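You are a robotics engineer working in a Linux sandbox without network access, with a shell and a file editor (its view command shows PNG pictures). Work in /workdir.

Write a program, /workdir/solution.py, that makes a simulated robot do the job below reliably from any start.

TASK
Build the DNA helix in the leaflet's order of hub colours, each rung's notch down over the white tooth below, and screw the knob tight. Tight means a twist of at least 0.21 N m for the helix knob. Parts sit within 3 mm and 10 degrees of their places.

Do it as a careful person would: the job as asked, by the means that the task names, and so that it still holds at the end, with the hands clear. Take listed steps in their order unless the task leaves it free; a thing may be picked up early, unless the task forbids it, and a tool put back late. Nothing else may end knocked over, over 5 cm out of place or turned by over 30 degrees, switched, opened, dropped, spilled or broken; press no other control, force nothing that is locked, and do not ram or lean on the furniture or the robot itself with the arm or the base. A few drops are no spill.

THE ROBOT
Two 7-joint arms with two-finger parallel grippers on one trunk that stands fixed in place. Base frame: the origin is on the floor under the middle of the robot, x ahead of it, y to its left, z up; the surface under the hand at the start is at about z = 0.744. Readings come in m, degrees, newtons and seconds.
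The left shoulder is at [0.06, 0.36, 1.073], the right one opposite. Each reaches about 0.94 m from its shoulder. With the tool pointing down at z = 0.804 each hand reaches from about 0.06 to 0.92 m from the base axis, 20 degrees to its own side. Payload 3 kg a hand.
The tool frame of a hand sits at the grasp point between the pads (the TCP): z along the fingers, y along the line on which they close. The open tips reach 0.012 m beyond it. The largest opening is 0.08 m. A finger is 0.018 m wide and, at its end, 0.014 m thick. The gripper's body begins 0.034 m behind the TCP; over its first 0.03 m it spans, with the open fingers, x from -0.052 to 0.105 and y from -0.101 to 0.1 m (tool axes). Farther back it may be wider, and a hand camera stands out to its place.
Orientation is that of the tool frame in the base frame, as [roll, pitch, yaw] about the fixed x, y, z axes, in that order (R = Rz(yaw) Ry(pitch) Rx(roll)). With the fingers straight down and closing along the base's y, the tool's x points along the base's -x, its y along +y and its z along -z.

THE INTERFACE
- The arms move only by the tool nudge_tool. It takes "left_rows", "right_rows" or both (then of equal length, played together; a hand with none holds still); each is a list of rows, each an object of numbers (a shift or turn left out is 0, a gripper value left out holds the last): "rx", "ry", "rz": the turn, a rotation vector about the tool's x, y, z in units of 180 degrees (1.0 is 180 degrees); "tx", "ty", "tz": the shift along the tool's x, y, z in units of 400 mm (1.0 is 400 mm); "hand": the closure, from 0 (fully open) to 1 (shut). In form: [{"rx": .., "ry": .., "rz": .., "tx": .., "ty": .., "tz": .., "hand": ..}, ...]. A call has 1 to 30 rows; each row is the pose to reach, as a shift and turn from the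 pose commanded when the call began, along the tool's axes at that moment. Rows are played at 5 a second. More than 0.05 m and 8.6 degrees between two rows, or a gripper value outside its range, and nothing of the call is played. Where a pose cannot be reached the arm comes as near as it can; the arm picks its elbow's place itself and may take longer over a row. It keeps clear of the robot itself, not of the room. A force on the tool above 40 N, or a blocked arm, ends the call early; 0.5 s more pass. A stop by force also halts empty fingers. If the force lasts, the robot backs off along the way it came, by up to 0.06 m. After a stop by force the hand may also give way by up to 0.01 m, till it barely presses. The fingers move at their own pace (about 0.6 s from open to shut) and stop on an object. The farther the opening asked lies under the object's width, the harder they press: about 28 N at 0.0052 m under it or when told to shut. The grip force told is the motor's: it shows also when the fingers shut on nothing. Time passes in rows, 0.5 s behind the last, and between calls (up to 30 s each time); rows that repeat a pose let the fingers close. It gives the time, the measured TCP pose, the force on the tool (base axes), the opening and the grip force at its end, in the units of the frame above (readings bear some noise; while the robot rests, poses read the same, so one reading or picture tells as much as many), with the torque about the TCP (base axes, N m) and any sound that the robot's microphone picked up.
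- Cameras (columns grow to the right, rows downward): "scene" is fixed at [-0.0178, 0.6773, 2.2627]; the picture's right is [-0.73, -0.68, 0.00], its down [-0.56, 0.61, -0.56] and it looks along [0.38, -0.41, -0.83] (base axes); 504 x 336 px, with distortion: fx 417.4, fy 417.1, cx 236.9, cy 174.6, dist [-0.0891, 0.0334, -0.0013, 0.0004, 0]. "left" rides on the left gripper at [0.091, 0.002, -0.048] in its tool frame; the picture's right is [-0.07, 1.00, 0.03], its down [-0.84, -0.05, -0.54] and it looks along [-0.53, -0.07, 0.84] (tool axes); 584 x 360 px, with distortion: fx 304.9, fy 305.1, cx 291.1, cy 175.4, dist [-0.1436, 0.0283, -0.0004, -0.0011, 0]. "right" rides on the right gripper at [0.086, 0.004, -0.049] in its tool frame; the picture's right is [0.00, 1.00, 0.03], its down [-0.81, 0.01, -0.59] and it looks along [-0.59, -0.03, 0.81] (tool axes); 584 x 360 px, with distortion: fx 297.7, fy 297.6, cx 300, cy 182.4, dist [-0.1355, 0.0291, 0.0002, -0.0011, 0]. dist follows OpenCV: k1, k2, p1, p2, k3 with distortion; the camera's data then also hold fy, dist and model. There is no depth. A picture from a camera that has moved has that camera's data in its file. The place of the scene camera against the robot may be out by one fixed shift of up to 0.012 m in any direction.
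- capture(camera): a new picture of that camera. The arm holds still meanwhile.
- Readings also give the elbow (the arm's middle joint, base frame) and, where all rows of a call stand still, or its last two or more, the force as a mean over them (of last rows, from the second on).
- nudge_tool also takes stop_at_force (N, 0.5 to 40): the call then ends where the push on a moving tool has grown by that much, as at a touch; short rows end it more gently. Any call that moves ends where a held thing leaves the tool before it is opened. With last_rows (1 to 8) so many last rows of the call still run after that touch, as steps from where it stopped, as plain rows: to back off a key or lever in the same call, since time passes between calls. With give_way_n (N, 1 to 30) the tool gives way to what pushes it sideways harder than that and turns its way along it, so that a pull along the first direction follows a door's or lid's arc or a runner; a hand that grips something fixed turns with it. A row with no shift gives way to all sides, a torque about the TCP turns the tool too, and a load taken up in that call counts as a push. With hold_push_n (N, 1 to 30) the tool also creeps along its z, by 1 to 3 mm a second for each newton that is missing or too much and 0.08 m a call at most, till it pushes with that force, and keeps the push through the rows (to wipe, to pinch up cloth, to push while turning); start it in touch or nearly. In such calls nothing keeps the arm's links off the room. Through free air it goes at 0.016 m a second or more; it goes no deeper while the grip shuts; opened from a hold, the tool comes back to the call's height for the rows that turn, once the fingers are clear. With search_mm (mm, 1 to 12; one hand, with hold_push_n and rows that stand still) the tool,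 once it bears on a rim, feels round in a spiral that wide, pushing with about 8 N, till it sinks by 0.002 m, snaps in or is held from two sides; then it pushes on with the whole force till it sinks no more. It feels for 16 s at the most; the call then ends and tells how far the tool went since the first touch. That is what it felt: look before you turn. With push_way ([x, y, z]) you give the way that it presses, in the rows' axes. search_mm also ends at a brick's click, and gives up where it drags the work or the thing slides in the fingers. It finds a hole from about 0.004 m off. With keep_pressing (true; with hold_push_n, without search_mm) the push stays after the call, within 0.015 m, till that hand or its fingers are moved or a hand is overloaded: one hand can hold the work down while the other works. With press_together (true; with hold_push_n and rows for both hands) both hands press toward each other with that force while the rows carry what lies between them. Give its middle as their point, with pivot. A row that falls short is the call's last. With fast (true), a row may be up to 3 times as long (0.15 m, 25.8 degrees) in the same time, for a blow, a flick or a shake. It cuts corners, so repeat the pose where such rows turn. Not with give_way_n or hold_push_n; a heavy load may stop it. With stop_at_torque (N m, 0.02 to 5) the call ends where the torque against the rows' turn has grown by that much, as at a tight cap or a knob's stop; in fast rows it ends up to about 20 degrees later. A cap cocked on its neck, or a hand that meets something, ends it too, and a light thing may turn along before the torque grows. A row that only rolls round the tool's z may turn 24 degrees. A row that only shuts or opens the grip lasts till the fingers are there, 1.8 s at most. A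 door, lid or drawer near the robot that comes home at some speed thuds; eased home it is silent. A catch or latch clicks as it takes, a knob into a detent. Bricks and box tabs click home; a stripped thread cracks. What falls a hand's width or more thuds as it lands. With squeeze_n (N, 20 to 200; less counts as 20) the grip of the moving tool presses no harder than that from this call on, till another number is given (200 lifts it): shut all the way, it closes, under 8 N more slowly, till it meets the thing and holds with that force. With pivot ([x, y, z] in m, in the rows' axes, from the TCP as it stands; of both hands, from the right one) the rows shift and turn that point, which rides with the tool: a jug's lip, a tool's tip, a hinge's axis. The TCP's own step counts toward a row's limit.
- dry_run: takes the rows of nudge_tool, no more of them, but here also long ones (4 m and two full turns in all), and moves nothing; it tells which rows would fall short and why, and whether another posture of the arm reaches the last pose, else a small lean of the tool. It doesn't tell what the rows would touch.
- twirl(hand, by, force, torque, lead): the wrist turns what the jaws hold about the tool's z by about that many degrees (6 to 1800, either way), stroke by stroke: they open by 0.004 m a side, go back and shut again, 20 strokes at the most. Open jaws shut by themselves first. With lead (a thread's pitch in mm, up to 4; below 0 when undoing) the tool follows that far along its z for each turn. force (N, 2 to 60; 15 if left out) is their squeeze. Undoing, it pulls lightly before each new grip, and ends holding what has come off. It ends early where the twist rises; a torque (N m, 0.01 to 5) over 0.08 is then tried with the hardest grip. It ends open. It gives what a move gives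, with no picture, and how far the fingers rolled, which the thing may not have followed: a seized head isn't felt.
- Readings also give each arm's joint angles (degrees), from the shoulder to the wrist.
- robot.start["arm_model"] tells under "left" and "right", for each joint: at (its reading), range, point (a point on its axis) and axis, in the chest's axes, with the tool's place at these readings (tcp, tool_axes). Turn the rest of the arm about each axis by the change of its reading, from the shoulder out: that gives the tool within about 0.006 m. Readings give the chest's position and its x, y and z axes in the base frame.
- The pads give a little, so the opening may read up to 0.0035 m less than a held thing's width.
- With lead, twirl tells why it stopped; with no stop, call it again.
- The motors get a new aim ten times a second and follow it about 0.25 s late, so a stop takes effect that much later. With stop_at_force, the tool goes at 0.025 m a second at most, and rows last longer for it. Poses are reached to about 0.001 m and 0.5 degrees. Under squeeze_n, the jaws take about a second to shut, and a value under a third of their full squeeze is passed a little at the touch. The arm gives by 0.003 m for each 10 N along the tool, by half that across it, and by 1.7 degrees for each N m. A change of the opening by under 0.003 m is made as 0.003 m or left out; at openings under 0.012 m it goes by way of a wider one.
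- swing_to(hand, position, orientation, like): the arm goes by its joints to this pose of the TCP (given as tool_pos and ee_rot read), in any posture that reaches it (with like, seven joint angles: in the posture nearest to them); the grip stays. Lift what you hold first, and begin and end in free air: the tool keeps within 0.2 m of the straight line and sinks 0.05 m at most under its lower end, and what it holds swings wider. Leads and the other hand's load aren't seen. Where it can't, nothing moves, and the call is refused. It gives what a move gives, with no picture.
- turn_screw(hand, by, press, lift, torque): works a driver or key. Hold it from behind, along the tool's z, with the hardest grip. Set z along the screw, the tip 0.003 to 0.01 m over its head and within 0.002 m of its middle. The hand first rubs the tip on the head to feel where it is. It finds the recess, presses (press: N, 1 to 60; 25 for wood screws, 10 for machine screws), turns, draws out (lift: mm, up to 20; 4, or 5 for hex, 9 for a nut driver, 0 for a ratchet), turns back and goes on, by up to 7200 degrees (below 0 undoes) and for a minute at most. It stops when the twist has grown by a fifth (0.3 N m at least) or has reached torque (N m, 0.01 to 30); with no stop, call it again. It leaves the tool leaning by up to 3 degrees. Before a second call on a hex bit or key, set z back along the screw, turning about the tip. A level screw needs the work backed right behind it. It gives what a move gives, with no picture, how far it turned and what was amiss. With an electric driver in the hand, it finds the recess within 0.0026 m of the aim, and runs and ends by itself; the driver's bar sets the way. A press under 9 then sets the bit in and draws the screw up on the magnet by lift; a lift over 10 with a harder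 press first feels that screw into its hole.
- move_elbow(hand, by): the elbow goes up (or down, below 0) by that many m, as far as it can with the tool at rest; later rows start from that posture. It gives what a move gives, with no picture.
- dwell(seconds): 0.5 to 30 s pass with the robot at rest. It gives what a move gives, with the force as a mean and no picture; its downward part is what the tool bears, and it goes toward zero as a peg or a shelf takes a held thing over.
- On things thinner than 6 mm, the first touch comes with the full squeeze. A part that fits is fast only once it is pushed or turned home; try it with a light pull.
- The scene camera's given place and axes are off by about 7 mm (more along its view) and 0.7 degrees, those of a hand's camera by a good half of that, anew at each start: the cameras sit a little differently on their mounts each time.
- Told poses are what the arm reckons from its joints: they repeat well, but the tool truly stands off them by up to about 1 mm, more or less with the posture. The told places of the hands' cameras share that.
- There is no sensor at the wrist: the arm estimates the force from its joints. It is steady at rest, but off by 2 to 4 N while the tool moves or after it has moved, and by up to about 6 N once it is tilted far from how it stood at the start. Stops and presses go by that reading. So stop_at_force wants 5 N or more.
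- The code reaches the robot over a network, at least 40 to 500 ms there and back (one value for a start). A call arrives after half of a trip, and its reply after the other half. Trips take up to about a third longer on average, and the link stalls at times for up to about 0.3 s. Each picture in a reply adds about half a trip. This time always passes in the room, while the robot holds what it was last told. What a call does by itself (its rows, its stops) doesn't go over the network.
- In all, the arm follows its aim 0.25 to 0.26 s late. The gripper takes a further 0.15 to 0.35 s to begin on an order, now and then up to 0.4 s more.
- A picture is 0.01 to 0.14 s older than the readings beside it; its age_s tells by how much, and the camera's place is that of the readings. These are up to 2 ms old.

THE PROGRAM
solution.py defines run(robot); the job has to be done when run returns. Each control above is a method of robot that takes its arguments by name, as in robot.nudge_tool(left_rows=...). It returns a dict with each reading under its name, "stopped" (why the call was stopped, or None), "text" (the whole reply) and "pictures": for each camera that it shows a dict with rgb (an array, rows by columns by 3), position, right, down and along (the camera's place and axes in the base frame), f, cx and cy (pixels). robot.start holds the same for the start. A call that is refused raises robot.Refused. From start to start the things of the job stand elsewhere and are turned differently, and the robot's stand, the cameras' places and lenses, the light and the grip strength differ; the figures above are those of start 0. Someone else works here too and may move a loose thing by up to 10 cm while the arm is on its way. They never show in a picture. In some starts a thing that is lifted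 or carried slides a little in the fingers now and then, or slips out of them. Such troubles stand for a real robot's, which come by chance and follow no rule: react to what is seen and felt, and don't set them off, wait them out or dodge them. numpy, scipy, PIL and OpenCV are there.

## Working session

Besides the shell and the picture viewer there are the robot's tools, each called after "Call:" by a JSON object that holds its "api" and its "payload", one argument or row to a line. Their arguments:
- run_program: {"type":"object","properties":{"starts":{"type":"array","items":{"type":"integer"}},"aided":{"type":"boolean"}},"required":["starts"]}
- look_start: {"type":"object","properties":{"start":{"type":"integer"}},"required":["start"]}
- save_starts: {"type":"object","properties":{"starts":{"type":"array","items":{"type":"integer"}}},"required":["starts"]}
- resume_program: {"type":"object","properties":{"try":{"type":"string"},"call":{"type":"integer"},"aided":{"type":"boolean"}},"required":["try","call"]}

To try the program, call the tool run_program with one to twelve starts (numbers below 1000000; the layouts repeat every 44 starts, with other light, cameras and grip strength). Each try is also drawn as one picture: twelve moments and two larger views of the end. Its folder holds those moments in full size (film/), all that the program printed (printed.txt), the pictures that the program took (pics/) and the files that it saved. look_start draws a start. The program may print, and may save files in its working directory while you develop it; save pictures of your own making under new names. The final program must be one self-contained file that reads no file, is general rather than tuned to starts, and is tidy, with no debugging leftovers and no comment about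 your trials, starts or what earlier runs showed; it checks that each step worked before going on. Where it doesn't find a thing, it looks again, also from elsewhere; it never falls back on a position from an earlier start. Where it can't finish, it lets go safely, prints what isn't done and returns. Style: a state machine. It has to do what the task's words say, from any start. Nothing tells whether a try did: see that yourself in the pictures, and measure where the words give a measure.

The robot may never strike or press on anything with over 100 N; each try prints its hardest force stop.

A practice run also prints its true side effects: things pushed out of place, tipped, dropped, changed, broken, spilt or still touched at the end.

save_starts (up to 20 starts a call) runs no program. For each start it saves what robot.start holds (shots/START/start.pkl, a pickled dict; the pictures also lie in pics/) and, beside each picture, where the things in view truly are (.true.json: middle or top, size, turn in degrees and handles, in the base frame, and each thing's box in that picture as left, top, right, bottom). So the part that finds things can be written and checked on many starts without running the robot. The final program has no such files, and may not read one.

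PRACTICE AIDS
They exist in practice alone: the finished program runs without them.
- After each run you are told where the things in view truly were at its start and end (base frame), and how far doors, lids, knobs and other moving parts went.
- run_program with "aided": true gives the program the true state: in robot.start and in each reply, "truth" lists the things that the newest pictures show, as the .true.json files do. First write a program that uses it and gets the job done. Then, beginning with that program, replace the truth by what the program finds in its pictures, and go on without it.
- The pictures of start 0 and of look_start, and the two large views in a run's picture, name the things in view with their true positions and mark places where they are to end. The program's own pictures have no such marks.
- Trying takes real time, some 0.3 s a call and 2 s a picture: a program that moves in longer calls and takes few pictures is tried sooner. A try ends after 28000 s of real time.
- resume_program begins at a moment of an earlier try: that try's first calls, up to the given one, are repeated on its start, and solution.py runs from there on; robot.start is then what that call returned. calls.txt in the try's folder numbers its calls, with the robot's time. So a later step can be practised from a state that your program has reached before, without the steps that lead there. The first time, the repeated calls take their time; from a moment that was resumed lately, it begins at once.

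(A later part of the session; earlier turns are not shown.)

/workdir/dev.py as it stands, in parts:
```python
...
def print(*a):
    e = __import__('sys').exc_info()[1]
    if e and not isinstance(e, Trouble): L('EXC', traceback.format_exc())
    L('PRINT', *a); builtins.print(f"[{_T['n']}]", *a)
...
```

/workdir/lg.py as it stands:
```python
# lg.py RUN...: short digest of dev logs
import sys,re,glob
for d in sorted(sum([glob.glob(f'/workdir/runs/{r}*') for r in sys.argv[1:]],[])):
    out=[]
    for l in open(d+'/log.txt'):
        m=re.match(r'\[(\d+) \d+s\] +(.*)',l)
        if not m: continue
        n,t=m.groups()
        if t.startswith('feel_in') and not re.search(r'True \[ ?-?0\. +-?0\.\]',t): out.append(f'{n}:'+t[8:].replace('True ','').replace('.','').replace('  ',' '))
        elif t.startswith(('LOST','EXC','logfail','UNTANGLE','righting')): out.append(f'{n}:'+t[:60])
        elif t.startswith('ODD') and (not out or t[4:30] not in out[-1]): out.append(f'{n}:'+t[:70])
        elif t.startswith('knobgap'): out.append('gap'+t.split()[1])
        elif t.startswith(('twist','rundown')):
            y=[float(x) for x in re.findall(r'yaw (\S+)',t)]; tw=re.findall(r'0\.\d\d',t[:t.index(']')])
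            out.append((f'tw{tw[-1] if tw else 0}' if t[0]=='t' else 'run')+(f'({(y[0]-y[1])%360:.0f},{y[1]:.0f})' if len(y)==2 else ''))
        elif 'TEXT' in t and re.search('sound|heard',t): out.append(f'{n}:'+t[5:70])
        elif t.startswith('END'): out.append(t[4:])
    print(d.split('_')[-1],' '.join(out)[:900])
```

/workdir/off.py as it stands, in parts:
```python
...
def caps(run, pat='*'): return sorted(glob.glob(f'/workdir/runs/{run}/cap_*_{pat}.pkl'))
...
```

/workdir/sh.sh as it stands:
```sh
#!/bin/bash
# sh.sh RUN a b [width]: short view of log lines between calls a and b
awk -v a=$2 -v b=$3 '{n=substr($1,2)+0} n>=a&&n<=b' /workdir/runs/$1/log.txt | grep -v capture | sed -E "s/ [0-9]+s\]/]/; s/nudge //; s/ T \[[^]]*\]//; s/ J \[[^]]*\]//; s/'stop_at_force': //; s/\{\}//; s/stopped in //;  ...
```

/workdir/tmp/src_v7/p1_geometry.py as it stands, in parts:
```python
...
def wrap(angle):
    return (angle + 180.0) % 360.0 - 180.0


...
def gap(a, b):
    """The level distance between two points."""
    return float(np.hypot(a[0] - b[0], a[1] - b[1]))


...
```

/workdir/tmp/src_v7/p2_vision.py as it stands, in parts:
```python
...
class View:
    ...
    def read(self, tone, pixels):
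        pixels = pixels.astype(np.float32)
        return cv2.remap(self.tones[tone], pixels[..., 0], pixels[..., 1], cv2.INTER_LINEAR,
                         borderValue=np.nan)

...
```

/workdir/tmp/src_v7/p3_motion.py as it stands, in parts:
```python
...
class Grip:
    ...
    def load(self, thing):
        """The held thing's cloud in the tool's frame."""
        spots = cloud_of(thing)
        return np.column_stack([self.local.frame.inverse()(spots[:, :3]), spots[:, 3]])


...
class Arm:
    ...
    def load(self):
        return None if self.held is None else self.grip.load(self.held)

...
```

Call:
{"api": "run_program", "payload": {
  "starts": [30,26,34,36,38,39,40,41,43,99,107,125],
  "aided": true
}}

```text
start 30: the program ran to its end; ended at 2153 s after 1126 calls; force stops 0; side effects: none; picture: runs/035_start30/film.png
truly, at the start (base frame, m): helix stand middle [0.666, -0.037, 0.838], turned -5.0 degrees; helix rung middle [0.745, -0.264, 0.756], turned 82.0 degrees; helix rung middle [0.749, 0.117, 0.756], turned -101.0 degrees; helix rung middle [0.638, -0.391, 0.756], turned 86.0 degrees; helix rung middle [0.57, -0.359, 0.756], turned -88.0 degrees; helix rung middle [0.817, 0.089, 0.756], turned 58.0 degrees; helix rung middle [0.819, 0.247, 0.756], turned 49.0 degrees; helix rung middle [0.674, 0.168, 0.756], turned 62.0 degrees; helix rung middle [0.683, -0.238, 0.756], turned 91.0 degrees; helix rung middle [0.606, -0.232, 0.756], turned -96.0 degrees; helix rung middle [0.728, 0.284, 0.756], turned -122.0 degrees; helix knob middle [0.711, -0.436, 0.757], turned 129.0 degrees; right rung tray middle [0.656, -0.305, 0.75], turned -106.0 degrees; left rung tray middle [0.78, 0.194, 0.75], turned -115.0 degrees
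truly, at the end (base frame, m): helix stand middle [0.666, -0.038, 0.838], turned -5.0 degrees; helix rung middle [0.745, -0.264, 0.756], turned 82.0 degrees; helix rung middle [0.666, -0.038, 0.793], turned 29.0 degrees; helix rung middle [0.666, -0.038, 0.807], turned 65.0 degrees; helix rung middle [0.666, -0.038, 0.822], turned 100.0 degrees; helix rung middle [0.817, 0.089, 0.756], turned 58.0 degrees; helix rung middle [0.666, -0.037, 0.852], turned 173.0 degrees; helix rung middle [0.666, -0.038, 0.867], turned -149.0 degrees; helix rung middle [0.683, -0.238, 0.756], turned 91.0 degrees; helix rung middle [0.666, -0.038, 0.778], turned -7.0 degrees; helix rung middle [0.666, -0.038, 0.837], turned 136.0 degrees; helix knob middle [0.711, -0.436, 0.757], turned 129.0 degrees
[113] The leaflet's order: red, blue, green, yellow, yellow, red, green, blue, red, yellow
[681] CHECK_RUNG: the green rung is not to be seen on the rod
[721] FETCH: no green rung is to be seen
[788] FETCH: no green rung is to be seen
[854] FETCH: no green rung is to be seen
[918] FETCH: no green rung is to be seen
[985] FETCH: no green rung is to be seen
[1054] FETCH: no green rung is to be seen
[1126] Not done: 4 rungs are still to be set, and the knob is not tight.
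calls 1126 clock 2153.0

start 26: the program ran to its end; ended at 2007 s after 1167 calls; force stops 0; side effects: none; picture: runs/035_start26/film.png
truly, at the start (base frame, m): helix stand middle [0.644, -0.059, 0.839], turned 93.0 degrees; helix rung middle [0.702, 0.279, 0.757], turned -113.0 degrees; helix rung middle [0.674, 0.136, 0.757], turned 59.0 degrees; helix rung middle [0.609, -0.285, 0.757], turned -53.0 degrees; helix rung middle [0.741, -0.288, 0.757], turned 102.0 degrees; helix rung middle [0.709, -0.411, 0.757], turned -84.0 degrees; helix rung middle [0.775, 0.237, 0.757], turned -113.0 degrees; helix rung middle [0.677, -0.28, 0.757], turned 106.0 degrees; helix rung middle [0.802, 0.097, 0.757], turned 67.0 degrees; helix rung middle [0.635, -0.457, 0.757], turned -87.0 degrees; helix rung middle [0.728, 0.114, 0.757], turned -131.0 degrees; helix knob middle [0.83, -0.31, 0.754], turned -1.0 degrees; right rung tray middle [0.692, -0.354, 0.751], turned -78.0 degrees
truly, at the end (base frame, m): helix stand middle [0.644, -0.059, 0.839], turned 93.0 degrees; helix rung middle [0.645, -0.059, 0.854], turned -92.0 degrees; helix rung middle [0.645, -0.059, 0.884], turned -19.0 degrees; helix rung middle [0.645, -0.059, 0.869], turned -54.0 degrees; helix rung middle [0.645, -0.059, 0.824], turned -163.0 degrees; helix rung middle [0.645, -0.059, 0.839], turned -128.0 degrees; helix rung middle [0.645, -0.059, 0.899], turned 16.0 degrees; helix rung middle [0.645, -0.059, 0.809], turned 161.0 degrees; helix rung middle [0.645, -0.059, 0.794], turned 125.0 degrees; helix rung middle [0.645, -0.059, 0.779], turned 89.0 degrees; helix rung middle [0.645, -0.059, 0.914], turned 52.0 degrees; helix knob middle [0.644, -0.059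, 0.93], turned -43.0 degrees
[92] The leaflet's order: red, blue, green, yellow, yellow, red, green, blue, red, yellow
[160] FETCH: the red rung did not come into the hand
[346] FETCH: the right arm does not get to [ 0.67  -0.254  1.074]
[470] ALIGN: the yellow rung has slid in the fingers
[1167] The helix is built, and the knob took a twist of 0.36 N m.
calls 1167 clock 2007.1

start 34: the program ran to its end; ended at 2087 s after 1290 calls; force stops 0; side effects: none; picture: runs/035_start34/film.png
truly, at the start (base frame, m): helix stand middle [0.59, -0.068, 0.829], turned -165.0 degrees; helix rung middle [0.739, 0.226, 0.747], turned 160.0 degrees; helix rung middle [0.641, 0.26, 0.747], turned 58.0 degrees; helix rung middle [0.58, -0.261, 0.747], turned 85.0 degrees; helix rung middle [0.619, -0.401, 0.747], turned 107.0 degrees; helix rung middle [0.71, 0.056, 0.747], turned -114.0 degrees; helix rung middle [0.648, -0.254, 0.747], turned 77.0 degrees; helix rung middle [0.555, -0.398, 0.747], turned -91.0 degrees; helix rung middle [0.639, 0.106, 0.747], turned -126.0 degrees; helix rung middle [0.716, -0.269, 0.747], turned 89.0 degrees; helix rung middle [0.591, 0.131, 0.747], turned 55.0 degrees; helix knob middle [0.73, -0.457, 0.748], turned -176.0 degrees; left rung tray middle [0.678, 0.166, 0.742], turned -115.0 degrees; right rung tray middle [0.639, -0.334, 0.742], turned -91.0 degrees; helix leaflet middle [0.901, -0.104, 0.866], turned -98.0 degrees
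truly, at the end (base frame, m): helix stand middle [0.591, -0.065, 0.829], turned -170.0 degrees; helix rung middle [0.591, -0.065, 0.844], turned 18.0 degrees; helix rung middle [0.591, -0.064, 0.874], turned 92.0 degrees; helix rung middle [0.591, -0.065, 0.799], turned -98.0 degrees; helix rung middle [0.591, -0.064, 0.814], turned -57.0 degrees; helix rung middle [0.59, -0.064, 0.829], turned -16.0 degrees; helix rung middle [0.591, -0.065, 0.769], turned -169.0 degrees; helix rung middle [0.591, -0.064, 0.859], turned 54.0 degrees; helix rung middle [0.591, -0.065, 0.784], turned -133.0 degrees; helix rung middle [0.591, -0.065, 0.889], turned 126.0 degrees; helix rung middle [0.591, -0.065, 0.904], turned 162.0 degrees; helix knob middle [0.591, -0.065, 0.92], turned -65.0 degrees; right rung tray middle [0.639, -0.334, 0.742], turned -91.0 degrees
[88] The leaflet's order: red, blue, green, yellow, yellow, red, green, blue, red, yellow
[574] FETCH: the right arm was stopped: stopped in row 19 (right hand): the held thing left the tool; the commanded pose is now the measured one
[836] FETCH: the knob did not come into the hand
[880] FETCH: the right arm was stopped: stopped in row 5 (right hand): the held thing left the tool; the commanded pose is now the measured one
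[1290] The helix is built, and the knob took a twist of 0.24 N m.
calls 1290 clock 2087.2

start 36: the program ran to its end; ended at 2715 s after 1635 calls; force stops 0; side effects: none; picture: runs/035_start36/film.png
truly, at the start (base frame, m): helix stand middle [0.646, -0.02, 0.843], turned 97.0 degrees; helix rung middle [0.797, 0.338, 0.761], turned 145.0 degrees; helix rung middle [0.694, 0.309, 0.761], turned -84.0 degrees; helix rung middle [0.643, -0.203, 0.761], turned -86.0 degrees; helix rung middle [0.617, -0.34, 0.761], turned 91.0 degrees; helix rung middle [0.579, -0.191, 0.761], turned -88.0 degrees; helix rung middle [0.619, 0.265, 0.758], turned 80.0 degrees; helix rung middle [0.681, 0.164, 0.761], turned 92.0 degrees; helix rung middle [0.774, 0.151, 0.761], turned 81.0 degrees; helix rung middle [0.683, -0.342, 0.761], turned -88.0 degrees; helix rung middle [0.725, -0.218, 0.761], turned 112.0 degrees; helix knob middle [0.745, -0.362, 0.762], turned 150.0 degrees; right rung tray middle [0.668, -0.276, 0.756], turned -86.0 degrees; left rung tray middle [0.766, 0.235, 0.756], turned -93.0 degrees
truly, at the end (base frame, m): helix stand middle [0.647, -0.02, 0.843], turned 97.0 degrees; helix rung middle [0.646, -0.02, 0.903], turned 24.0 degrees; helix rung middle [0.647, -0.02, 0.798], turned 133.0 degrees; helix rung middle [0.646, -0.02, 0.813], turned 169.0 degrees; helix rung middle [0.646, -0.02, 0.828], turned -155.0 degrees; helix rung middle [0.647, -0.02, 0.918], turned 60.0 degrees; helix rung middle [0.646, -0.02, 0.783], turned 98.0 degrees; helix rung middle [0.646, -0.02, 0.873], turned -47.0 degrees; helix rung middle [0.646, -0.02, 0.888], turned -11.0 degrees; helix rung middle [0.646, -0.02, 0.858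], turned -83.0 degrees; helix rung middle [0.646, -0.02, 0.843], turned -119.0 degrees; helix knob middle [0.647, -0.02, 0.934], turned 107.0 degrees; crayons middle [0.371, -0.758, 0.757], turned -49.0 degrees
[88] The leaflet's order: red, blue, green, yellow, yellow, red, green, blue, red, yellow
[279] FETCH: the left arm was stopped: stopped in row 5 (left hand): the held thing left the tool; the commanded pose is now the measured one
[420] ALIGN: the left arm was stopped: stopped in row 4 (left hand): the held thing left the tool; the commanded pose is now the measured one
[897] ALIGN: the right arm was stopped: stopped in row 4 (right hand): the held thing left the tool; the commanded pose is now the measured one
[945] FETCH: the right arm was stopped: stopped in row 5 (right hand): the held thing left the tool; the commanded pose is now the measured one
[1250] THREAD: the knob did not go on to the rod
[1635] The helix is built, and the knob took a twist of 0.37 N m.
calls 1635 clock 2714.5

start 38: the program ran to its end; ended at 2026 s after 1182 calls; force stops 0; side effects: none; picture: runs/035_start38/film.png
truly, at the start (base frame, m): helix stand middle [0.726, 0.007, 0.84], turned -48.0 degrees; helix rung middle [0.757, -0.21, 0.758], turned 80.0 degrees; helix rung middle [0.647, 0.322, 0.758], turned 121.0 degrees; helix rung middle [0.705, -0.343, 0.758], turned -91.0 degrees; helix rung middle [0.823, -0.181, 0.758], turned 107.0 degrees; helix rung middle [0.741, 0.182, 0.758], turned 119.0 degrees; helix rung middle [0.792, -0.353, 0.758], turned -90.0 degrees; helix rung middle [0.716, 0.327, 0.758], turned 97.0 degrees; helix rung middle [0.812, 0.202, 0.758], turned 95.0 degrees; helix rung middle [0.684, 0.165, 0.758],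 turned 114.0 degrees; helix rung middle [0.692, -0.207, 0.758], turned -92.0 degrees; helix knob middle [0.847, -0.281, 0.759], turned -93.0 degrees; right rung tray middle [0.782, -0.263, 0.753], turned -85.0 degrees; left rung tray middle [0.733, 0.254, 0.753], turned -77.0 degrees
truly, at the end (base frame, m): helix stand middle [0.818, -0.018, 0.84], turned -47.0 degrees; helix rung middle [0.817, -0.018, 0.855], turned 131.0 degrees; helix rung middle [0.818, -0.018, 0.795], turned -13.0 degrees; helix rung middle [0.817, -0.018, 0.87], turned 167.0 degrees; helix rung middle [0.817, -0.018, 0.84], turned 95.0 degrees; helix rung middle [0.818, -0.019, 0.825], turned 59.0 degrees; helix rung middle [0.818, -0.018, 0.9], turned -121.0 degrees; helix rung middle [0.817, -0.018, 0.81], turned 23.0 degrees; helix rung middle [0.817, -0.018, 0.885], turned -157.0 degrees; helix rung middle [0.818, -0.019, 0.78], turned -49.0 degrees; helix rung middle [0.817, -0.018, 0.915], turned -83.0 degrees; helix knob middle [0.847, -0.281, 0.759], turned -93.0 degrees
[88] The leaflet's order: red, blue, green, yellow, yellow, red, green, blue, red, yellow
[120] MEASURE_STAND: the stand is not where it was
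[804] ALIGN: the right arm was stopped: stopped in row 5 (right hand): the held thing left the tool; the commanded pose is now the measured one
[1051] FETCH: no hand can bring the knob down the rod
[1066] FETCH: no hand can bring the knob down the rod
[1082] FETCH: no hand can bring the knob down the rod
[1098] FETCH: no hand can bring the knob down the rod
[1114] FETCH: no hand can bring the knob down the rod
[1130] FETCH: no hand can bring the knob down the rod
[1146] FETCH: no hand can bring the knob down the rod
[1162] FETCH: no hand can bring the knob down the rod
[1178] FETCH: no hand can bring the knob down the rod
[1182] Not done: 0 rungs are still to be set, and the knob is not tight.
calls 1182 clock 2026.0

start 39: the program ran to its end; ended at 2145 s after 1006 calls; force stops 0; side effects: none; picture: runs/035_start39/film.png
truly, at the start (base frame, m): helix stand middle [0.617, -0.039, 0.833], turned -92.0 degrees; helix rung middle [0.749, -0.229, 0.751], turned -95.0 degrees; helix rung middle [0.564, 0.157, 0.751], turned 81.0 degrees; helix rung middle [0.661, -0.371, 0.751], turned 68.0 degrees; helix rung middle [0.642, 0.172, 0.751], turned -122.0 degrees; helix rung middle [0.614, -0.193, 0.751], turned -99.0 degrees; helix rung middle [0.673, -0.209, 0.751], turned 92.0 degrees; helix rung middle [0.598, -0.364, 0.751], turned -109.0 degrees; helix rung middle [0.692, 0.12, 0.751], turned -127.0 degrees; helix rung middle [0.595, 0.309, 0.751], turned 69.0 degrees; helix rung middle [0.715, 0.307, 0.751], turned 134.0 degrees; helix knob middle [0.739, -0.4, 0.752], turned -71.0 degrees; left rung tray middle [0.66, 0.227, 0.745], turned -105.0 degrees; right rung tray middle [0.679, -0.287, 0.745], turned -99.0 degrees
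truly, at the end (base frame, m): helix stand middle [0.617, -0.04, 0.833], turned -92.0 degrees; helix rung middle [0.617, -0.039, 0.848], turned 87.0 degrees; helix rung middle [0.617, -0.04, 0.788], turned -57.0 degrees; helix rung middle [0.617, -0.04, 0.863], turned 124.0 degrees; helix rung middle [0.617, -0.039, 0.818], turned 16.0 degrees; helix rung middle [0.617, -0.04, 0.907], turned -128.0 degrees; helix rung middle [0.618, -0.039, 0.773], turned -93.0 degrees; helix rung middle [0.617, -0.04, 0.803], turned -20.0 degrees; helix rung middle [0.617, -0.039, 0.878], turned 159.0 degrees; helix rung middle [0.617, -0.039, 0.892], turned -165.0 degrees; helix rung middle [0.617, -0.039, 0.833], turned 52.0 degrees; helix knob middle [0.617, -0.04, 0.923], turned -30.0 degrees
truly, parts that move: toy wheel turns from 0 (shut) to 360 (open) degrees: -0 at the start, -0 to -0 on the way, -0 at the end
[88] The leaflet's order: red, blue, green, yellow, yellow, red, green, blue, red, yellow
[1006] The helix is built, and the knob took a twist of 0.36 N m.
calls 1006 clock 2144.3

start 40: the program ran to its end; ended at 1494 s after 943 calls; force stops 0; side effects: none; picture: runs/035_start40/film.png
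truly, at the start (base frame, m): helix stand middle [0.565, -0.114, 0.825], turned 3.0 degrees; helix rung middle [0.627, -0.307, 0.743], turned 82.0 degrees; helix rung middle [0.716, 0.146, 0.743], turned 41.0 degrees; helix rung middle [0.639, 0.046, 0.743], turned 77.0 degrees; helix rung middle [0.512, -0.436, 0.743], turned -92.0 degrees; helix rung middle [0.724, 0.02, 0.743], turned -96.0 degrees; helix rung middle [0.692, -0.342, 0.743], turned 84.0 degrees; helix rung middle [0.606, -0.48, 0.743], turned -128.0 degrees; helix rung middle [0.545, -0.295, 0.743], turned 58.0 degrees; helix rung middle [0.612, 0.194, 0.743], turned -96.0 degrees; helix rung middle [0.582, 0.049, 0.743], turned 73.0 degrees; helix knob middle [0.661, -0.487, 0.744], turned 22.0 degrees; right rung tray middle [0.601, -0.391, 0.738], turned -101.0 degrees; left rung tray middle [0.668, 0.113, 0.738], turned -104.0 degrees; helix leaflet middle [0.875, -0.168, 0.863], turned -99.0 degrees
truly, at the end (base frame, m): helix stand middle [0.565, -0.114, 0.825], turned 3.0 degrees; helix rung middle [0.627, -0.307, 0.743], turned 82.0 degrees; helix rung middle [0.565, -0.114, 0.78], turned 37.0 degrees; helix rung middle [0.565, -0.114, 0.795], turned 73.0 degrees; helix rung middle [0.565, -0.114, 0.825], turned 145.0 degrees; helix rung middle [0.724, 0.02, 0.743], turned -96.0 degrees; helix rung middle [0.565, -0.114, 0.84], turned -179.0 degrees; helix rung middle [0.565, -0.114, 0.855], turned -143.0 degrees; helix rung middle [0.404, -0.018, 0.74], turned -122.0 degrees; helix rung middle [0.565, -0.114, 0.765], turned 1.0 degrees; helix rung middle [0.565, -0.114, 0.81], turned 109.0 degrees; helix knob middle [0.661, -0.487, 0.744], turned 22.0 degrees; right rung tray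 middle [0.601, -0.391, 0.738], turned -101.0 degrees
[87] The leaflet's order: red, blue, green, yellow, yellow, red, green, blue, red, yellow
[557] ALIGN: no free way for the right hand
[610] ALIGN: no free way for the right hand
[667] ALIGN: no free way for the right hand
[722] ALIGN: no free way for the right hand
[773] ALIGN: no free way for the right hand
[825] ALIGN: no free way for the right hand
[880] ALIGN: no free way for the right hand
[934] ALIGN: no free way for the right hand
[943] Not done: 3 rungs are still to be set, and the knob is not tight.
calls 943 clock 1494.1

start 41: the program ran to its end; ended at 1618 s after 971 calls; force stops 0; side effects: none; picture: runs/035_start41/film.png
truly, at the start (base frame, m): helix stand middle [0.685, -0.051, 0.845], turned -94.0 degrees; helix rung middle [0.699, -0.226, 0.763], turned 86.0 degrees; helix rung middle [0.693, 0.301, 0.763], turned 62.0 degrees; helix rung middle [0.691, 0.142, 0.763], turned 110.0 degrees; helix rung middle [0.665, -0.385, 0.763], turned -77.0 degrees; helix rung middle [0.759, 0.151, 0.763], turned -68.0 degrees; helix rung middle [0.634, 0.141, 0.763], turned 108.0 degrees; helix rung middle [0.641, -0.248, 0.763], turned 80.0 degrees; helix rung middle [0.6, 0.277, 0.763], turned 98.0 degrees; helix rung middle [0.768, -0.238, 0.763], turned 105.0 degrees; helix rung middle [0.724, -0.381, 0.763], turned -85.0 degrees; helix knob middle [0.809, -0.421, 0.764], turned -19.0 degrees; left rung tray middle [0.672, 0.215, 0.758], turned -76.0 degrees; right rung tray middle [0.716, -0.294, 0.758], turned -84.0 degrees
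truly, at the end (base frame, m): helix stand middle [0.685, -0.048, 0.845], turned -97.0 degrees; helix rung middle [0.684, -0.048, 0.905], turned -169.0 degrees; helix rung middle [0.684, -0.048, 0.89], turned 154.0 degrees; helix rung middle [0.684, -0.047, 0.815], turned -25.0 degrees; helix rung middle [0.685, -0.048, 0.845], turned 49.0 degrees; helix rung middle [0.684, -0.048, 0.83], turned 13.0 degrees; helix rung middle [0.685, -0.047, 0.785], turned -97.0 degrees; helix rung middle [0.684, -0.048, 0.875], turned 119.0 degrees; helix rung middle [0.685, -0.048, 0.8], turned -59.0 degrees; helix rung middle [0.685, -0.048, 0.86], turned 83.0 degrees; helix rung middle [0.684, -0.048, 0.92], turned -134.0 degrees; helix knob middle [0.685, -0.048, 0.936], turned -13.0 degrees; right rung tray middle [0.616, -0.27, 0.758], turned -36.0 degrees
[88] The leaflet's order: red, blue, green, yellow, yellow, red, green, blue, red, yellow
[773] ALIGN: the knob has slid in the fingers
[971] The helix is built, and the knob took a twist of 0.37 N m.
calls 971 clock 1617.5

start 43: the program ran to its end; ended at 1856 s after 897 calls; force stops 0; side effects: none; picture: runs/035_start43/film.png
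truly, at the start (base frame, m): helix stand middle [0.745, -0.167, 0.843], turned -106.0 degrees; helix rung middle [0.765, 0.01, 0.761], turned 99.0 degrees; helix rung middle [0.82, -0.345, 0.761], turned 92.0 degrees; helix rung middle [0.705, -0.012, 0.761], turned -80.0 degrees; helix rung middle [0.693, -0.503, 0.761], turned 82.0 degrees; helix rung middle [0.655, 0.121, 0.761], turned -85.0 degrees; helix rung middle [0.83, 0.036, 0.761], turned 119.0 degrees; helix rung middle [0.764, -0.5, 0.761], turned 88.0 degrees; helix rung middle [0.711, 0.174, 0.761], turned -84.0 degrees; helix rung middle [0.679, -0.35, 0.761], turned 73.0 degrees; helix rung middle [0.743, -0.362, 0.761], turned -102.0 degrees; helix knob middle [0.842, -0.509, 0.762], turned 173.0 degrees; left rung tray middle [0.735, 0.089, 0.755], turned -73.0 degrees; right rung tray middle [0.748, -0.429, 0.755], turned -85.0 degrees
truly, at the end (base frame, m): helix stand middle [0.745, -0.167, 0.843], turned -106.0 degrees; helix rung middle [0.744, -0.167, 0.857], turned 75.0 degrees; helix rung middle [0.745, -0.167, 0.887], turned 146.0 degrees; helix rung middle [0.745, -0.167, 0.813], turned -33.0 degrees; helix rung middle [0.744, -0.167, 0.842], turned 39.0 degrees; helix rung middle [0.744, -0.167, 0.828], turned 3.0 degrees; helix rung middle [0.744, -0.167, 0.902], turned -178.0 degrees; helix rung middle [0.745, -0.167, 0.872], turned 110.0 degrees; helix rung middle [0.744, -0.168, 0.798], turned -69.0 degrees; helix rung middle [0.745, -0.167, 0.783], turned -105.0 degrees; helix rung middle [0.744, -0.167, 0.917], turned -142.0 degrees; helix knob middle [0.745, -0.167, 0.933], turned 155.0 degrees
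[87] The leaflet's order: red, blue, green, yellow, yellow, red, green, blue, red, yellow
[897] The helix is built, and the knob took a twist of 0.33 N m.
calls 897 clock 1855.3

start 99: the program ran to its end; ended at 1457 s after 822 calls; force stops 0; side effects: none; picture: runs/035_start99/film.png
truly, at the start (base frame, m): helix stand middle [0.577, -0.096, 0.833], turned -84.0 degrees; helix rung middle [0.778, 0.103, 0.751], turned 102.0 degrees; helix rung middle [0.679, -0.273, 0.751], turned -96.0 degrees; helix rung middle [0.618, -0.257, 0.751], turned -87.0 degrees; helix rung middle [0.684, 0.246, 0.751], turned 113.0 degrees; helix rung middle [0.534, -0.305, 0.751], turned 92.0 degrees; helix rung middle [0.657, -0.407, 0.751], turned -140.0 degrees; helix rung middle [0.611, 0.219, 0.751], turned -59.0 degrees; helix rung middle [0.635, 0.088, 0.751], turned 79.0 degrees; helix rung middle [0.569, -0.44, 0.751], turned 125.0 degrees; helix rung middle [0.711, 0.115, 0.751], turned -85.0 degrees; helix knob middle [0.679, -0.456, 0.752], turned 157.0 degrees; left rung tray middle [0.689, 0.174, 0.745], turned -80.0 degrees; right rung tray middle [0.62, -0.345, 0.745], turned -82.0 degrees
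truly, at the end (base frame, m): helix stand middle [0.577, -0.097, 0.833], turned -92.0 degrees; helix rung middle [0.577, -0.096, 0.892], turned -164.0 degrees; helix rung middle [0.577, -0.097, 0.788], turned -58.0 degrees; helix rung middle [0.577, -0.096, 0.803], turned -18.0 degrees; helix rung middle [0.577, -0.097, 0.818], turned 16.0 degrees; helix rung middle [0.576, -0.097, 0.832], turned 52.0 degrees; helix rung middle [0.577, -0.096, 0.773], turned -95.0 degrees; helix rung middle [0.576, -0.097, 0.862], turned 123.0 degrees; helix rung middle [0.577, -0.096, 0.877], turned 160.0 degrees; helix rung middle [0.577, -0.096, 0.847], turned 88.0 degrees; helix rung middle [0.577, -0.097, 0.907], turned -129.0 degrees; helix knob middle [0.577, -0.097, 0.923], turned 107.0 degrees; right rung tray middle [0.62, -0.345, 0.745], turned -82.0 degrees
[88] The leaflet's order: red, blue, green, yellow, yellow, red, green, blue, red, yellow
[822] The helix is built, and the knob took a twist of 0.31 N m.
calls 822 clock 1456.7

start 107: the program ran to its end; ended at 1724 s after 1059 calls; force stops 0; side effects: none; picture: runs/035_start107/film.png
truly, at the start (base frame, m): helix stand middle [0.69, 0.085, 0.827], turned -87.0 degrees; helix rung middle [0.707, 0.423, 0.745], turned -90.0 degrees; helix rung middle [0.648, 0.399, 0.745], turned 102.0 degrees; helix rung middle [0.704, 0.276, 0.745], turned 80.0 degrees; helix rung middle [0.641, 0.266, 0.745], turned -93.0 degrees; helix rung middle [0.767, -0.254, 0.745], turned 107.0 degrees; helix rung middle [0.785, 0.273, 0.745], turned 112.0 degrees; helix rung middle [0.689, -0.149, 0.745], turned -72.0 degrees; helix rung middle [0.832, -0.099, 0.745], turned 111.0 degrees; helix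 rung middle [0.772, -0.098, 0.745], turned 103.0 degrees; helix rung middle [0.821, -0.218, 0.745], turned -68.0 degrees; helix knob middle [0.902, -0.242, 0.746], turned 131.0 degrees; left rung tray middle [0.705, 0.337, 0.739], turned -86.0 degrees; right rung tray middle [0.791, -0.171, 0.739], turned -71.0 degrees
truly, at the end (base frame, m): helix stand middle [0.691, 0.084, 0.827], turned -88.0 degrees; helix rung middle [0.692, 0.085, 0.767], turned -87.0 degrees; helix rung middle [0.691, 0.085, 0.782], turned -51.0 degrees; helix rung middle [0.691, 0.084, 0.797], turned -15.0 degrees; helix rung middle [0.691, 0.084, 0.812], turned 21.0 degrees; helix rung middle [0.692, 0.085, 0.827], turned 57.0 degrees; helix rung middle [0.691, 0.085, 0.842], turned 93.0 degrees; helix rung middle [0.692, 0.085, 0.857], turned 129.0 degrees; helix rung middle [0.692, 0.085, 0.872], turned 164.0 degrees; helix rung middle [0.692, 0.085, 0.887], turned -160.0 degrees; helix rung middle [0.692, 0.084, 0.902], turned -124.0 degrees; helix knob middle [0.691, 0.084, 0.918], turned -52.0 degrees
[88] The leaflet's order: red, blue, green, yellow, yellow, red, green, blue, red, yellow
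[440] FETCH: the green rung did not come into the hand
[784] THREAD: the knob has slid in the fingers
[1059] The helix is built, and the knob took a twist of 0.31 N m.
calls 1059 clock 1724.2

start 125: the program ran to its end; ended at 1915 s after 958 calls; force stops 0; side effects: none; picture: runs/035_start125/film.png
truly, at the start (base frame, m): helix stand middle [0.563, 0.004, 0.836], turned 88.0 degrees; helix rung middle [0.616, -0.334, 0.754], turned -118.0 degrees; helix rung middle [0.645, 0.148, 0.754], turned 77.0 degrees; helix rung middle [0.68, 0.316, 0.754], turned 102.0 degrees; helix rung middle [0.536, -0.364, 0.754], turned 91.0 degrees; helix rung middle [0.605, -0.205, 0.754], turned 99.0 degrees; helix rung middle [0.715, 0.149, 0.754], turned 81.0 degrees; helix rung middle [0.534, -0.213, 0.754], turned 87.0 degrees; helix rung middle [0.589, 0.324, 0.754], turned -99.0 degrees; helix rung middle [0.683, -0.208, 0.754], turned -110.0 degrees; helix rung middle [0.581, 0.185, 0.754], turned -76.0 degrees; helix knob middle [0.693, -0.354, 0.755], turned 97.0 degrees; right rung tray middle [0.617, -0.298, 0.749], turned -90.0 degrees; left rung tray middle [0.653, 0.227, 0.749], turned -102.0 degrees; helix leaflet middle [0.893, -0.058, 0.873], turned -97.0 degrees
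truly, at the end (base frame, m): helix stand middle [0.562, 0.004, 0.836], turned 86.0 degrees; helix rung middle [0.562, 0.004, 0.896], turned 9.0 degrees; helix rung middle [0.562, 0.003, 0.791], turned 117.0 degrees; helix rung middle [0.562, 0.004, 0.806], turned 153.0 degrees; helix rung middle [0.562, 0.004, 0.836], turned -134.0 degrees; helix rung middle [0.562, 0.004, 0.821], turned -170.0 degrees; helix rung middle [0.562, 0.004, 0.776], turned 81.0 degrees; helix rung middle [0.562, 0.004, 0.866], turned -62.0 degrees; helix rung middle [0.562, 0.004, 0.881], turned -26.0 degrees; helix rung middle [0.562, 0.004, 0.851], turned -99.0 degrees; helix rung middle [0.562, 0.004, 0.911], turned 46.0 degrees; helix knob middle [0.562, 0.004, 0.927], turned 129.0 degrees; right rung tray middle [0.617, -0.298, 0.749], turned -90.0 degrees
[87] The leaflet's order: red, blue, green, yellow, yellow, red, green, blue, red, yellow
[958] The helix is built, and the knob took a twist of 0.37 N m.
calls 958 clock 1915.1
```

```bash
cd /workdir; python lg.py 035 2>&1 | cut -c1-520
```

```text
start107 315:UNTANGLE right gap6.91 run(173,-87) gap0.2 905:UNTANGLE right tw0.12(56,-87) gap-0.7 tw0.31(36,-88) 1059:UNTANGLE right gap-0.05 cpu 66 MB 237
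start125 326:33 [1 0] 612:UNTANGLE right gap7.83 run(46,86) gap0.01 tw0.37(43,86) gap-0.13 cpu 50 MB 239
start26 221:33 [ 1 -0] 352:UNTANGLE right gap6.61 run(138,93) gap0.28 tw0.07(18,93) gap-0.2 tw0.11(260,93) gap-0.61 tw0.35(224,93) gap-0.61 cpu 72 MB 237
start30 242:11 [ 1 -1] 473:33 [ 1 -0] 651:11 False [1 0] cpu 359 MB 367
start34 456:11 [-1 0] 575:LOST green rung 0.0 681:11 [ 0 -1] 881:LOST knob 0.0 901:ODD helix knob [0.666, -0.399, 0.748] yaw 34.0 tilt 180 z [0.738, 0.75 915:righting ('right', -53, 27, 100, array([0.    , 0.    , 0.00 955:righting ('left', 10, -50, -30, array([0.0064, 0.    , 0.014 gap8.01 run(110,-167) gap-0.2 tw0.19(108,-167) gap-0.22 tw0.24(106,-169) gap-0.09 tw0.23(105,-170) gap-0.0 cpu 73 MB 236
start36 279:LOST green rung 0.0 420:LOST yellow rung 0.0 443:ODD helix rung [0.532, 0.09, 0.756] yaw 84.0 tilt 171 z [0.74, 0.772] 457:righting ('right', 20, -62, -90, array([ 0.0526, -0.0211, -0 571:righting ('left', -62, 33, -10, array([-0.0519, -0.0222,  0. 898:LOST red rung 0.0 905:UNTANGLE right 946:LOST red rung 0.0 1250:33 False [4 0] 1265:UNTANGLE right gap6.71 run(286,97) gap-0.09 tw0.02(167,97) gap-0.46 tw0.17(46,97) gap-1.07 tw0.36(10,97) gap-1.05 cpu 104 MB 307
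start38 544:33 [1 0] 805:LOST red rung 0.0 825:ODD helix rung [0.722, -0.401, 0.761] yaw -68.0 tilt 172 z [0.743, 0.7 839:righting ('right', 20, -60, 100, array([0.0534, 0.02  , 0.00 871:righting ('right', 36, -54, 20, array([0.0518, 0.0215, 0.012 1024:11 [-1 0] cpu 95 MB 237
start39 201:11 [-1 1] 231:UNTANGLE left 323:11 [1 1] 386:11 [-1 0] 506:33 [1 0] 512:11 [-1 -0] 785:UNTANGLE left 878:33 [-2 0] gap7.26 run(109,-92) gap0.02 tw0.36(62,-92) gap-0.07 cpu 56 MB 236
start40 330:33 [1 0] cpu 77 MB 237
start41 201:UNTANGLE left 322:UNTANGLE left gap7.37 run(109,-94) gap-0.22 tw0.37(84,-97) gap-0.15 cpu 62 MB 227
start43 gap7.13 run(345,-106) gap-0.12 tw0.32(261,-106) gap-0.77 cpu 51 MB 256
start99 179:heard: thud 321:UNTANGLE right 470:UNTANGLE right 501:UNTANGLE left gap7.52 run(206,-92) gap-0.31 tw0.30(199,-92) gap-0.22 cpu 48 MB 237
```

```bash
cd /workdir && grep -E "threaded" runs/035_start30/log.txt | cut -c1-230 | head -14; cat > tmp/q4.py <<'EOF'
exec(open('/workdir/off.py').read())
last=None
for f in caps(sys.argv[1]):
    for t in pickle.load(open(f,'rb'))['truth']:
        if t['name']==sys.argv[2] and (last is None or gap(t['centre'],last)>.003): print(os.path.basename(f),t['centre'],t['yaw']); last=t['centre']
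EOF
python tmp/q4.py 035_start41 "right rung tray"; python tmp/q4.py 035_start38 "helix stand"
```

```text
[271 501s] threaded red 6 0.54 963 (array([-0.4,  0.1,  0.3]), array([-1. , -0.2,  1.6])) true [0.665, -0.037, 0.778] yaw -7.0 tilt 0 z [0.768, 0.787] goal yaw -8.0
[271 501s] found_threaded Thing(p=array([ 0.666 , -0.0375,  0.7689]), yaw=np.float64(-6.416390003897614), colour='red', lean=0.0, roll=0.0) 0.6195876481481961
[315 582s] threaded blue 1 0.76 113 (array([ 0. , -0. , -0.7]), array([ 0.2, -0.3,  0.9])) true [0.666, -0.038, 0.793] yaw 29.0 tilt 0 z [0.783, 0.802] goal yaw 29.0
[356 658s] threaded green 1 0.63 93 (array([ 0. ,  0.1, -0.2]), array([-0.5,  0.1, -1.1])) true [0.665, -0.037, 0.808] yaw 65.0 tilt 0 z [0.798, 0.817] goal yaw 65.0
[417 770s] threaded yellow 1 0.67 139 (array([-0. , -0.3,  0. ]), array([ 0.4,  0.7, -0.5])) true [0.666, -0.038, 0.823] yaw 100.0 tilt 0 z [0.813, 0.832] goal yaw 101.0
[486 903s] threaded yellow 1 0.59 92 (array([-0. , -0.1, -0.3]), array([0.3, 0. , 2. ])) true [0.666, -0.038, 0.838] yaw 137.0 tilt 0 z [0.828, 0.847] goal yaw 137.0
[551 1029s] threaded red 1 0.75 148 (array([-0. ,  0. , -1.7]), array([-0.1,  0.8, -0.6])) true [0.666, -0.038, 0.853] yaw 173.0 tilt 0 z [0.843, 0.862] goal yaw 173.0
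[681 1260s] threaded green 6 0.45 1163 (array([-0.5, -0.3,  0.5]), array([ 1. , -0.8, -1.4])) true [0.666, -0.038, 0.867] yaw -149.0 tilt 0 z [0.858, 0.877] goal yaw -148.0
[681 1260s] found_threaded None 0.5339210760557639
[721 1324s] threaded green 6 0.46 1153 (array([-0.2, -0.3,  0.8]), array([ 0.5, -1.1, -1.2])) true [0.666, -0.038, 0.867] yaw -149.0 tilt 0 z [0.858, 0.877] goal yaw -148.0
[721 1324s] found_threaded None 0.5201435518704063
[788 1462s] threaded green 6 0.46 1159 (array([-0.5, -0. ,  0.2]), array([ 0.6, -0.9, -1.3])) true [0.666, -0.038, 0.867] yaw -149.0 tilt 0 z [0.858, 0.877] goal yaw -148.0
[788 1462s] found_threaded None 0.5208895044485977
[854 1597s] threaded green 6 0.48 1151 (array([-0.3, -0.1,  0.4]), array([ 0.6, -1. , -1.4])) true [0.666, -0.038, 0.867] yaw -149.0 tilt 0 z [0.858, 0.877] goal yaw -148.0
cap_0005_survey_left.pkl [0.716, -0.294, 0.758] -84.0
cap_0773_align_left.pkl [0.616, -0.27, 0.758] -36.0
cap_0005_survey_left.pkl [0.726, 0.007, 0.84] -48.0
cap_0103_measure_stand_left.pkl [0.818, -0.018, 0.84] -48.0
```

```bash
cd /workdir && cat > tmp/q5.py <<'EOF'
# yaw of stacked rungs relative to the stand over time
exec(open('/workdir/off.py').read())
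last=None
for f in caps(sys.argv[1]):
    d=pickle.load(open(f,'rb')); T=d['truth']
    S=[t for t in T if t['name']=='helix stand']
    if not S: continue
    S=S[0]; R=sorted([t for t in T if t['name']=='helix rung' and gap(t['centre'],S['centre'])<.004 and t['centre'][2]<S['centre'][2]+.08],key=lambda t:t['centre'][2])
    dev={round((t['centre'][2]-S['centre'][2]+.06)/.015):t['yaw'] for t in R}
    now=(S['yaw'],' '.join(f"{k}:{wrap(y-S['yaw']-36*k):.0f}" for k,y in dev.items()))
    st=d['job']['room'][1]['stand']
    if now!=last and (not dev or len(dev)==max(dev)+1): print(os.path.basename(f)[4:-4],*now,'| believed',st and round(float(st[1]['yaw']),1)); last=now
EOF
python tmp/q5.py 035_start34; grep -E "tooth" runs/035_start{34,125,99}/log.txt | cut -c1-200; ./sh.sh 035_start99 165 183 170
```

```text
0005_survey_left -165.0  | believed None
0184_check_rung_left -165.0 0:0 | believed -165.0
0269_check_rung_left -165.0 0:1 1:0 | believed -165.0
0332_check_rung_left -165.0 0:1 1:0 2:0 | believed -165.0
0377_check_rung_left -165.0 0:1 1:0 2:-1 3:4 | believed -165.0
0467_check_rung_left -166.0 0:1 1:0 2:-1 3:4 4:10 | believed -163.6
0557_check_rung_left -166.0 0:1 1:0 2:-1 3:4 4:10 5:7 | believed -158.4
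0641_check_rung_left -166.0 0:1 1:0 2:-1 3:4 4:10 5:8 6:7 | believed -158.4
0693_check_rung_left -166.0 0:1 1:0 2:-1 3:4 4:10 5:8 6:7 7:9 | believed -158.4
0774_check_rung_right -166.0 0:1 1:0 2:-1 3:4 4:10 5:8 6:7 7:10 8:8 | believed -158.4
0814_check_rung_left -166.0 0:1 1:0 2:-1 3:4 4:10 5:8 6:7 7:10 8:8 9:8 | believed -158.4
1060_check_knob_left -167.0 0:1 1:0 2:-1 3:5 4:10 5:8 6:7 7:10 8:8 9:8 | believed -158.4
1133_check_knob_left -167.0 0:1 1:0 2:-1 3:4 4:10 5:8 6:7 7:9 8:8 9:7 | believed -158.4
1206_check_knob_left -169.0 0:1 1:0 2:-1 3:5 4:10 5:8 6:7 7:10 8:8 9:8 | believed -158.4
1278_check_knob_left -170.0 0:1 1:1 2:0 3:5 4:10 5:8 6:8 7:10 8:8 9:8 | believed -158.4
runs/035_start34/log.txt:[121 165s] tooth -165.0 6 [ 0.5899 -0.0683  0.7339] [0.59, -0.068, 0.829] yaw -165.0 tilt 0 z [0.734, 0.925]
runs/035_start125/log.txt:[121 192s] tooth 84.0 6 [0.5636 0.0045 0.7409] [0.563, 0.004, 0.836] yaw 88.0 tilt 0 z [0.741, 0.932]
runs/035_start99/log.txt:[122 179s] tooth -83.0 6 [ 0.577  -0.0962  0.7374] [0.577, -0.096, 0.833] yaw -84.0 tilt 0 z [0.737, 0.928]
[165] fit sight_held d [2.6 0. 0.8] [-0. -0.5 0. ] sup 0.59 128 | at [ 0.5779 -0.0989 0.9367] -83.1 true [0.578,-0.097,0.945] yaw -83.0 tilt 0 z [0.935,0.955]
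[165] rod [-0.4393 -0.8984 0. ] -0.4
[166] l 1 [0.5733,-0.0612,0.952] [179.9,27.0,96.8] F [1.0,0.1,0.3] op 0.0114 
[167] rod [ 0.9936 0.1126 -0. ] 0.4
[167] STATE thread level 0
[168] l 3 [0.5729,-0.0589,0.9519] [179.9,27.0,96.8] F [0.4,0.2,1.8] op 0.0114 
[169] l 14 {6.0} [0.5729,-0.0586,0.9406] [179.7,27.4,96.6] F [0.1,1.9,3.2] op 0.0114 STOP row 14 force on the tool changed by as much as was asked; the 
[170] l 5 {6.0} [0.5729,-0.059,0.9385] [-180.0,27.0,96.7] F [0.7,-1.4,2.0] op 0.0114 STOP row 5 force on the tool changed by as much as was asked; the c 
[171] l 3 {6.0} [0.5728,-0.059,0.9383] [179.9,27.2,96.7] F [2.3,-3.4,2.9] op 0.0114 
[171] feel_in 33 True [0. 0.]
[172] r 1 [0.6963,-0.155,1.0516] [179.9,21.8,-23.1] F [0.1,-1.0,-1.0] op 0.0283 
[173] fit sight_held d [ 3.3 -0. 3.2] [-0. -3.2 0. ] sup 0.64 121 | at [ 0.5774 -0.0976 0.9255] -83.3 true [0.577,-0.095,0.933] yaw -83.0 tilt 3 z [0.921,0.946]
[174] l 4 [0.5729,-0.059,0.9333] [179.9,27.2,96.7] F [2.7,-1.7,2.5] op 0.0114 
[175] l 8 {6.0} [0.5724,-0.0598,0.9244] [180.0,27.2,96.8] F [2.4,-1.5,3.9] op 0.0114 
[175] feel_in 11 True [0. 0.]
[176] l 29 {8.0} [0.5725,-0.0601,0.9123] [-180.0,27.0,96.9] F [3.2,-3.1,2.8] op 0.0114 STOP row 4 force on the tool changed by as much as was asked; the c 
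[177] l 30 {8.0} [0.5725,-0.0601,0.9122] [-180.0,27.0,96.9] F [0.8,-0.6,3.0] op 0.0114 STOP row 5 force on the tool changed by as much as was asked; the c 
[178] l 30 {6.0} [0.5725,-0.0601,0.9121] [-180.0,27.0,96.9] F [0.5,-0.8,2.7] op 0.0114 STOP row 5 force on the tool changed by as much as was asked; the c 
[179] l 1 [0.5722,-0.0593,0.912] [-180.0,27.0,96.9] F [0.8,0.0,1.7] op 0.0265 
[179] TEXT heard: thud
[180] l 1 [0.5722,-0.0593,0.9119] [-180.0,27.0,96.9] F [0.8,0.0,1.6] op 0.0265 
[181] l 8 [0.5679,-0.0255,0.9791] [-180.0,27.0,96.9] F [0.0,0.6,0.8] op 0.0265 
[181] STATE check_rung level 0
[182] l 12 [0.4891,-0.0881,0.8795] [180.0,19.9,178.7] F [0.0,-0.2,3.0] op 0.0265 
[183] l 1 [0.4892,-0.088,0.8796] [180.0,19.9,178.7] F [0.0,-0.1,2.9] op 0.0801 
```

```bash
cd /workdir && ./sh.sh 035_start34 362 378 175 | grep -v STATE; echo; ./sh.sh 035_start34 445 490 175 | grep -v -E "STATE|op 0.0(8|79)"
```

```text
[362] r 5 {6.0} [0.6097,-0.0992,0.9345] [179.9,27.3,-57.4] F [-1.0,3.5,1.8] op 0.0115 
[362] feel_in 33 True [0. 0.]
[363] l 1 [0.6885,0.0639,1.0287] [-179.9,42.0,48.5] F [2.3,-1.9,0.2] op 0.0801 
[364] fit sight_held d [-2. 0. -0.] [-0. 0. -0.] sup 0.62 93 | at [ 0.5894 -0.0676 0.9186] -57.3 true [0.59,-0.069,0.927] yaw -57.0 tilt 1 z [0.916,0.938]
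[365] r 4 [0.61,-0.0992,0.9288] [179.8,27.3,-57.3] F [-1.3,3.1,2.1] op 0.0115 
[366] r 8 {6.0} [0.6099,-0.0995,0.9204] [179.9,27.3,-57.4] F [-1.2,3.9,1.6] op 0.0115 
[366] feel_in 11 True [0. 0.]
[367] r 20 {8.0} [0.6098,-0.0992,0.8864] [179.9,27.1,-57.3] F [-2.0,5.7,1.2] op 0.0115 STOP row 9 force on the tool changed by as much as was asked; the 
[368] r 30 {8.0} [0.6098,-0.0993,0.8863] [179.9,27.1,-57.3] F [-1.9,6.1,1.4] op 0.0115 STOP row 5 force on the tool changed by as much as was asked; the 
[369] r 30 {6.0} [0.6098,-0.0993,0.8862] [179.9,27.1,-57.4] F [-0.4,3.5,0.5] op 0.0115 STOP row 5 force on the tool changed by as much as was asked; the 
[370] r 1 [0.6103,-0.1004,0.8859] [179.9,27.1,-57.4] F [-0.5,1.6,0.5] op 0.0255 
[371] r 1 [0.6103,-0.1002,0.886] [179.9,27.1,-57.4] F [-0.6,1.6,0.5] op 0.0255 
[372] r 8 [0.629,-0.1288,0.953] [179.9,27.1,-57.4] F [0.1,0.6,-1.6] op 0.0255 
[373] r 18 [0.3802,-0.4502,1.063] [-179.8,0.2,180.0] F [-0.9,-1.7,-0.5] op 0.0255 
[374] l 22 [0.5621,-0.0807,0.9283] [179.9,9.9,-178.5] F [-0.4,-1.3,0.9] op 0.0801 
[375] move_ l 0 {'hand': 'left','by': 0.3} [0.5623,-0.0804,0.9286] [179.8,10.0,-178.5] F [0.6,-0.1,0.4] op 0.0801 
[376] l 1 [0.5621,-0.0805,0.9284] [179.9,9.9,-178.5] F [0.3,-0.3,0.6] op 0.0801 
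[378] l 9 [0.5645,-0.0521,0.9286] [-179.9,9.9,126.6] F [0.0,0.5,0.4] op 0.0801 

[445] rod [-0.2903 -0.9569 0. ] 0.0
[446] r 3 [0.6253,-0.0812,0.9488] [-180.0,27.2,-19.6] F [1.1,2.1,-0.3] op 0.0115 
[447] r 14 {6.0} [0.6252,-0.0809,0.9381] [-180.0,27.2,-19.6] F [-0.5,-0.1,0.3] op 0.0115 STOP row 13 force on the tool changed by as much as was asked; the 
[448] r 6 {6.0} [0.625,-0.0806,0.9335] [180.0,26.7,-19.5] F [-1.0,2.4,0.3] op 0.0115 
[448] feel_in 33 True [0. 0.]
[450] fit sight_held d [-1.6 -0. 2.5] [-0. 1.8 0. ] sup 0.6 98 | at [ 0.5901 -0.0683 0.9197] -19.5 true [0.591,-0.069,0.929] yaw -19.0 tilt 3 z [0.917,0.942]
[451] r 4 [0.6246,-0.0806,0.9287] [180.0,26.7,-19.5] F [1.2,1.8,1.8] op 0.0115 
[452] r 8 {6.0} [0.6244,-0.0807,0.9252] [180.0,26.9,-19.5] F [-0.5,1.4,1.5] op 0.0115 STOP row 5 force on the tool changed by as much as was asked; the 
[453] r 7 {6.0} [0.6245,-0.0806,0.9239] [-180.0,27.1,-19.8] F [-5.2,1.6,1.1] op 0.0115 STOP row 5 force on the tool changed by as much as was asked; the 
[454] r 3 [0.6259,-0.081,0.9275] [179.9,27.0,-19.7] F [-5.6,2.5,1.4] op 0.0115 
[455] r 8 {6.0} [0.6247,-0.0804,0.9224] [179.9,27.3,-19.5] F [-3.7,0.7,1.8] op 0.0115 STOP row 8 force on the tool changed by as much as was asked; the 
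[456] r 4 {6.0} [0.6261,-0.0802,0.9223] [-180.0,27.6,-19.4] F [-4.9,0.9,6.2] op 0.0115 
[456] feel_in 11 True [-1. 0.]
[457] r 17 {8.0} [0.6259,-0.0799,0.9221] [180.0,27.5,-19.5] F [-2.8,1.5,0.1] op 0.0115 STOP row 2 force on the tool changed by as much as was asked; the 
[458] r 30 {8.0} [0.6256,-0.08,0.9222] [-179.9,27.5,-19.4] F [-2.0,1.9,0.8] op 0.0115 STOP row 5 force on the tool changed by as much as was asked; the 
[459] r 30 {6.0} [0.625,-0.0797,0.9219] [-179.9,27.1,-19.4] F [-3.1,2.3,1.4] op 0.0115 STOP row 4 force on the tool changed by as much as was asked; the 
[460] r 1 [0.625,-0.0799,0.9219] [-179.9,27.1,-19.5] F [0.9,1.1,0.5] op 0.0255 
[461] r 1 [0.6249,-0.0798,0.9219] [-179.9,27.1,-19.5] F [0.9,1.2,0.5] op 0.0255 
[462] r 8 [0.6596,-0.0929,0.989] [-179.9,27.1,-19.5] F [0.9,1.4,1.4] op 0.0255 
[463] r 23 [0.3777,-0.4483,1.0636] [180.0,-0.1,179.5] F [1.2,-1.2,1.3] op 0.0255 
[475] r 13 [0.5582,-0.0536,0.9402] [-179.7,10.0,168.9] F [-0.4,-0.7,-1.1] op 0.0255 
[476] move_ r 0 {'hand': 'right','by': 0.3} [0.5582,-0.0544,0.9403] [-179.7,10.0,168.8] F [0.7,0.8,0.5] op 0.0255 
[488] threaded yellow 6 0.63 1117 (array([-0.1,0.3,0.3]),array([-1.2,-0.2,-0.4])) true [0.59,-0.068,0.829] yaw -12.0 tilt 0 z [0.82,0.839] goal yaw -12.0
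[488] found_threaded Thing(p=array([ 0.5899,-0.068 ,0.8202]),yaw=np.float64(-12.442351516437908),colour='yellow',lean=0.0,roll=0.0) 0.7222022305190121
```

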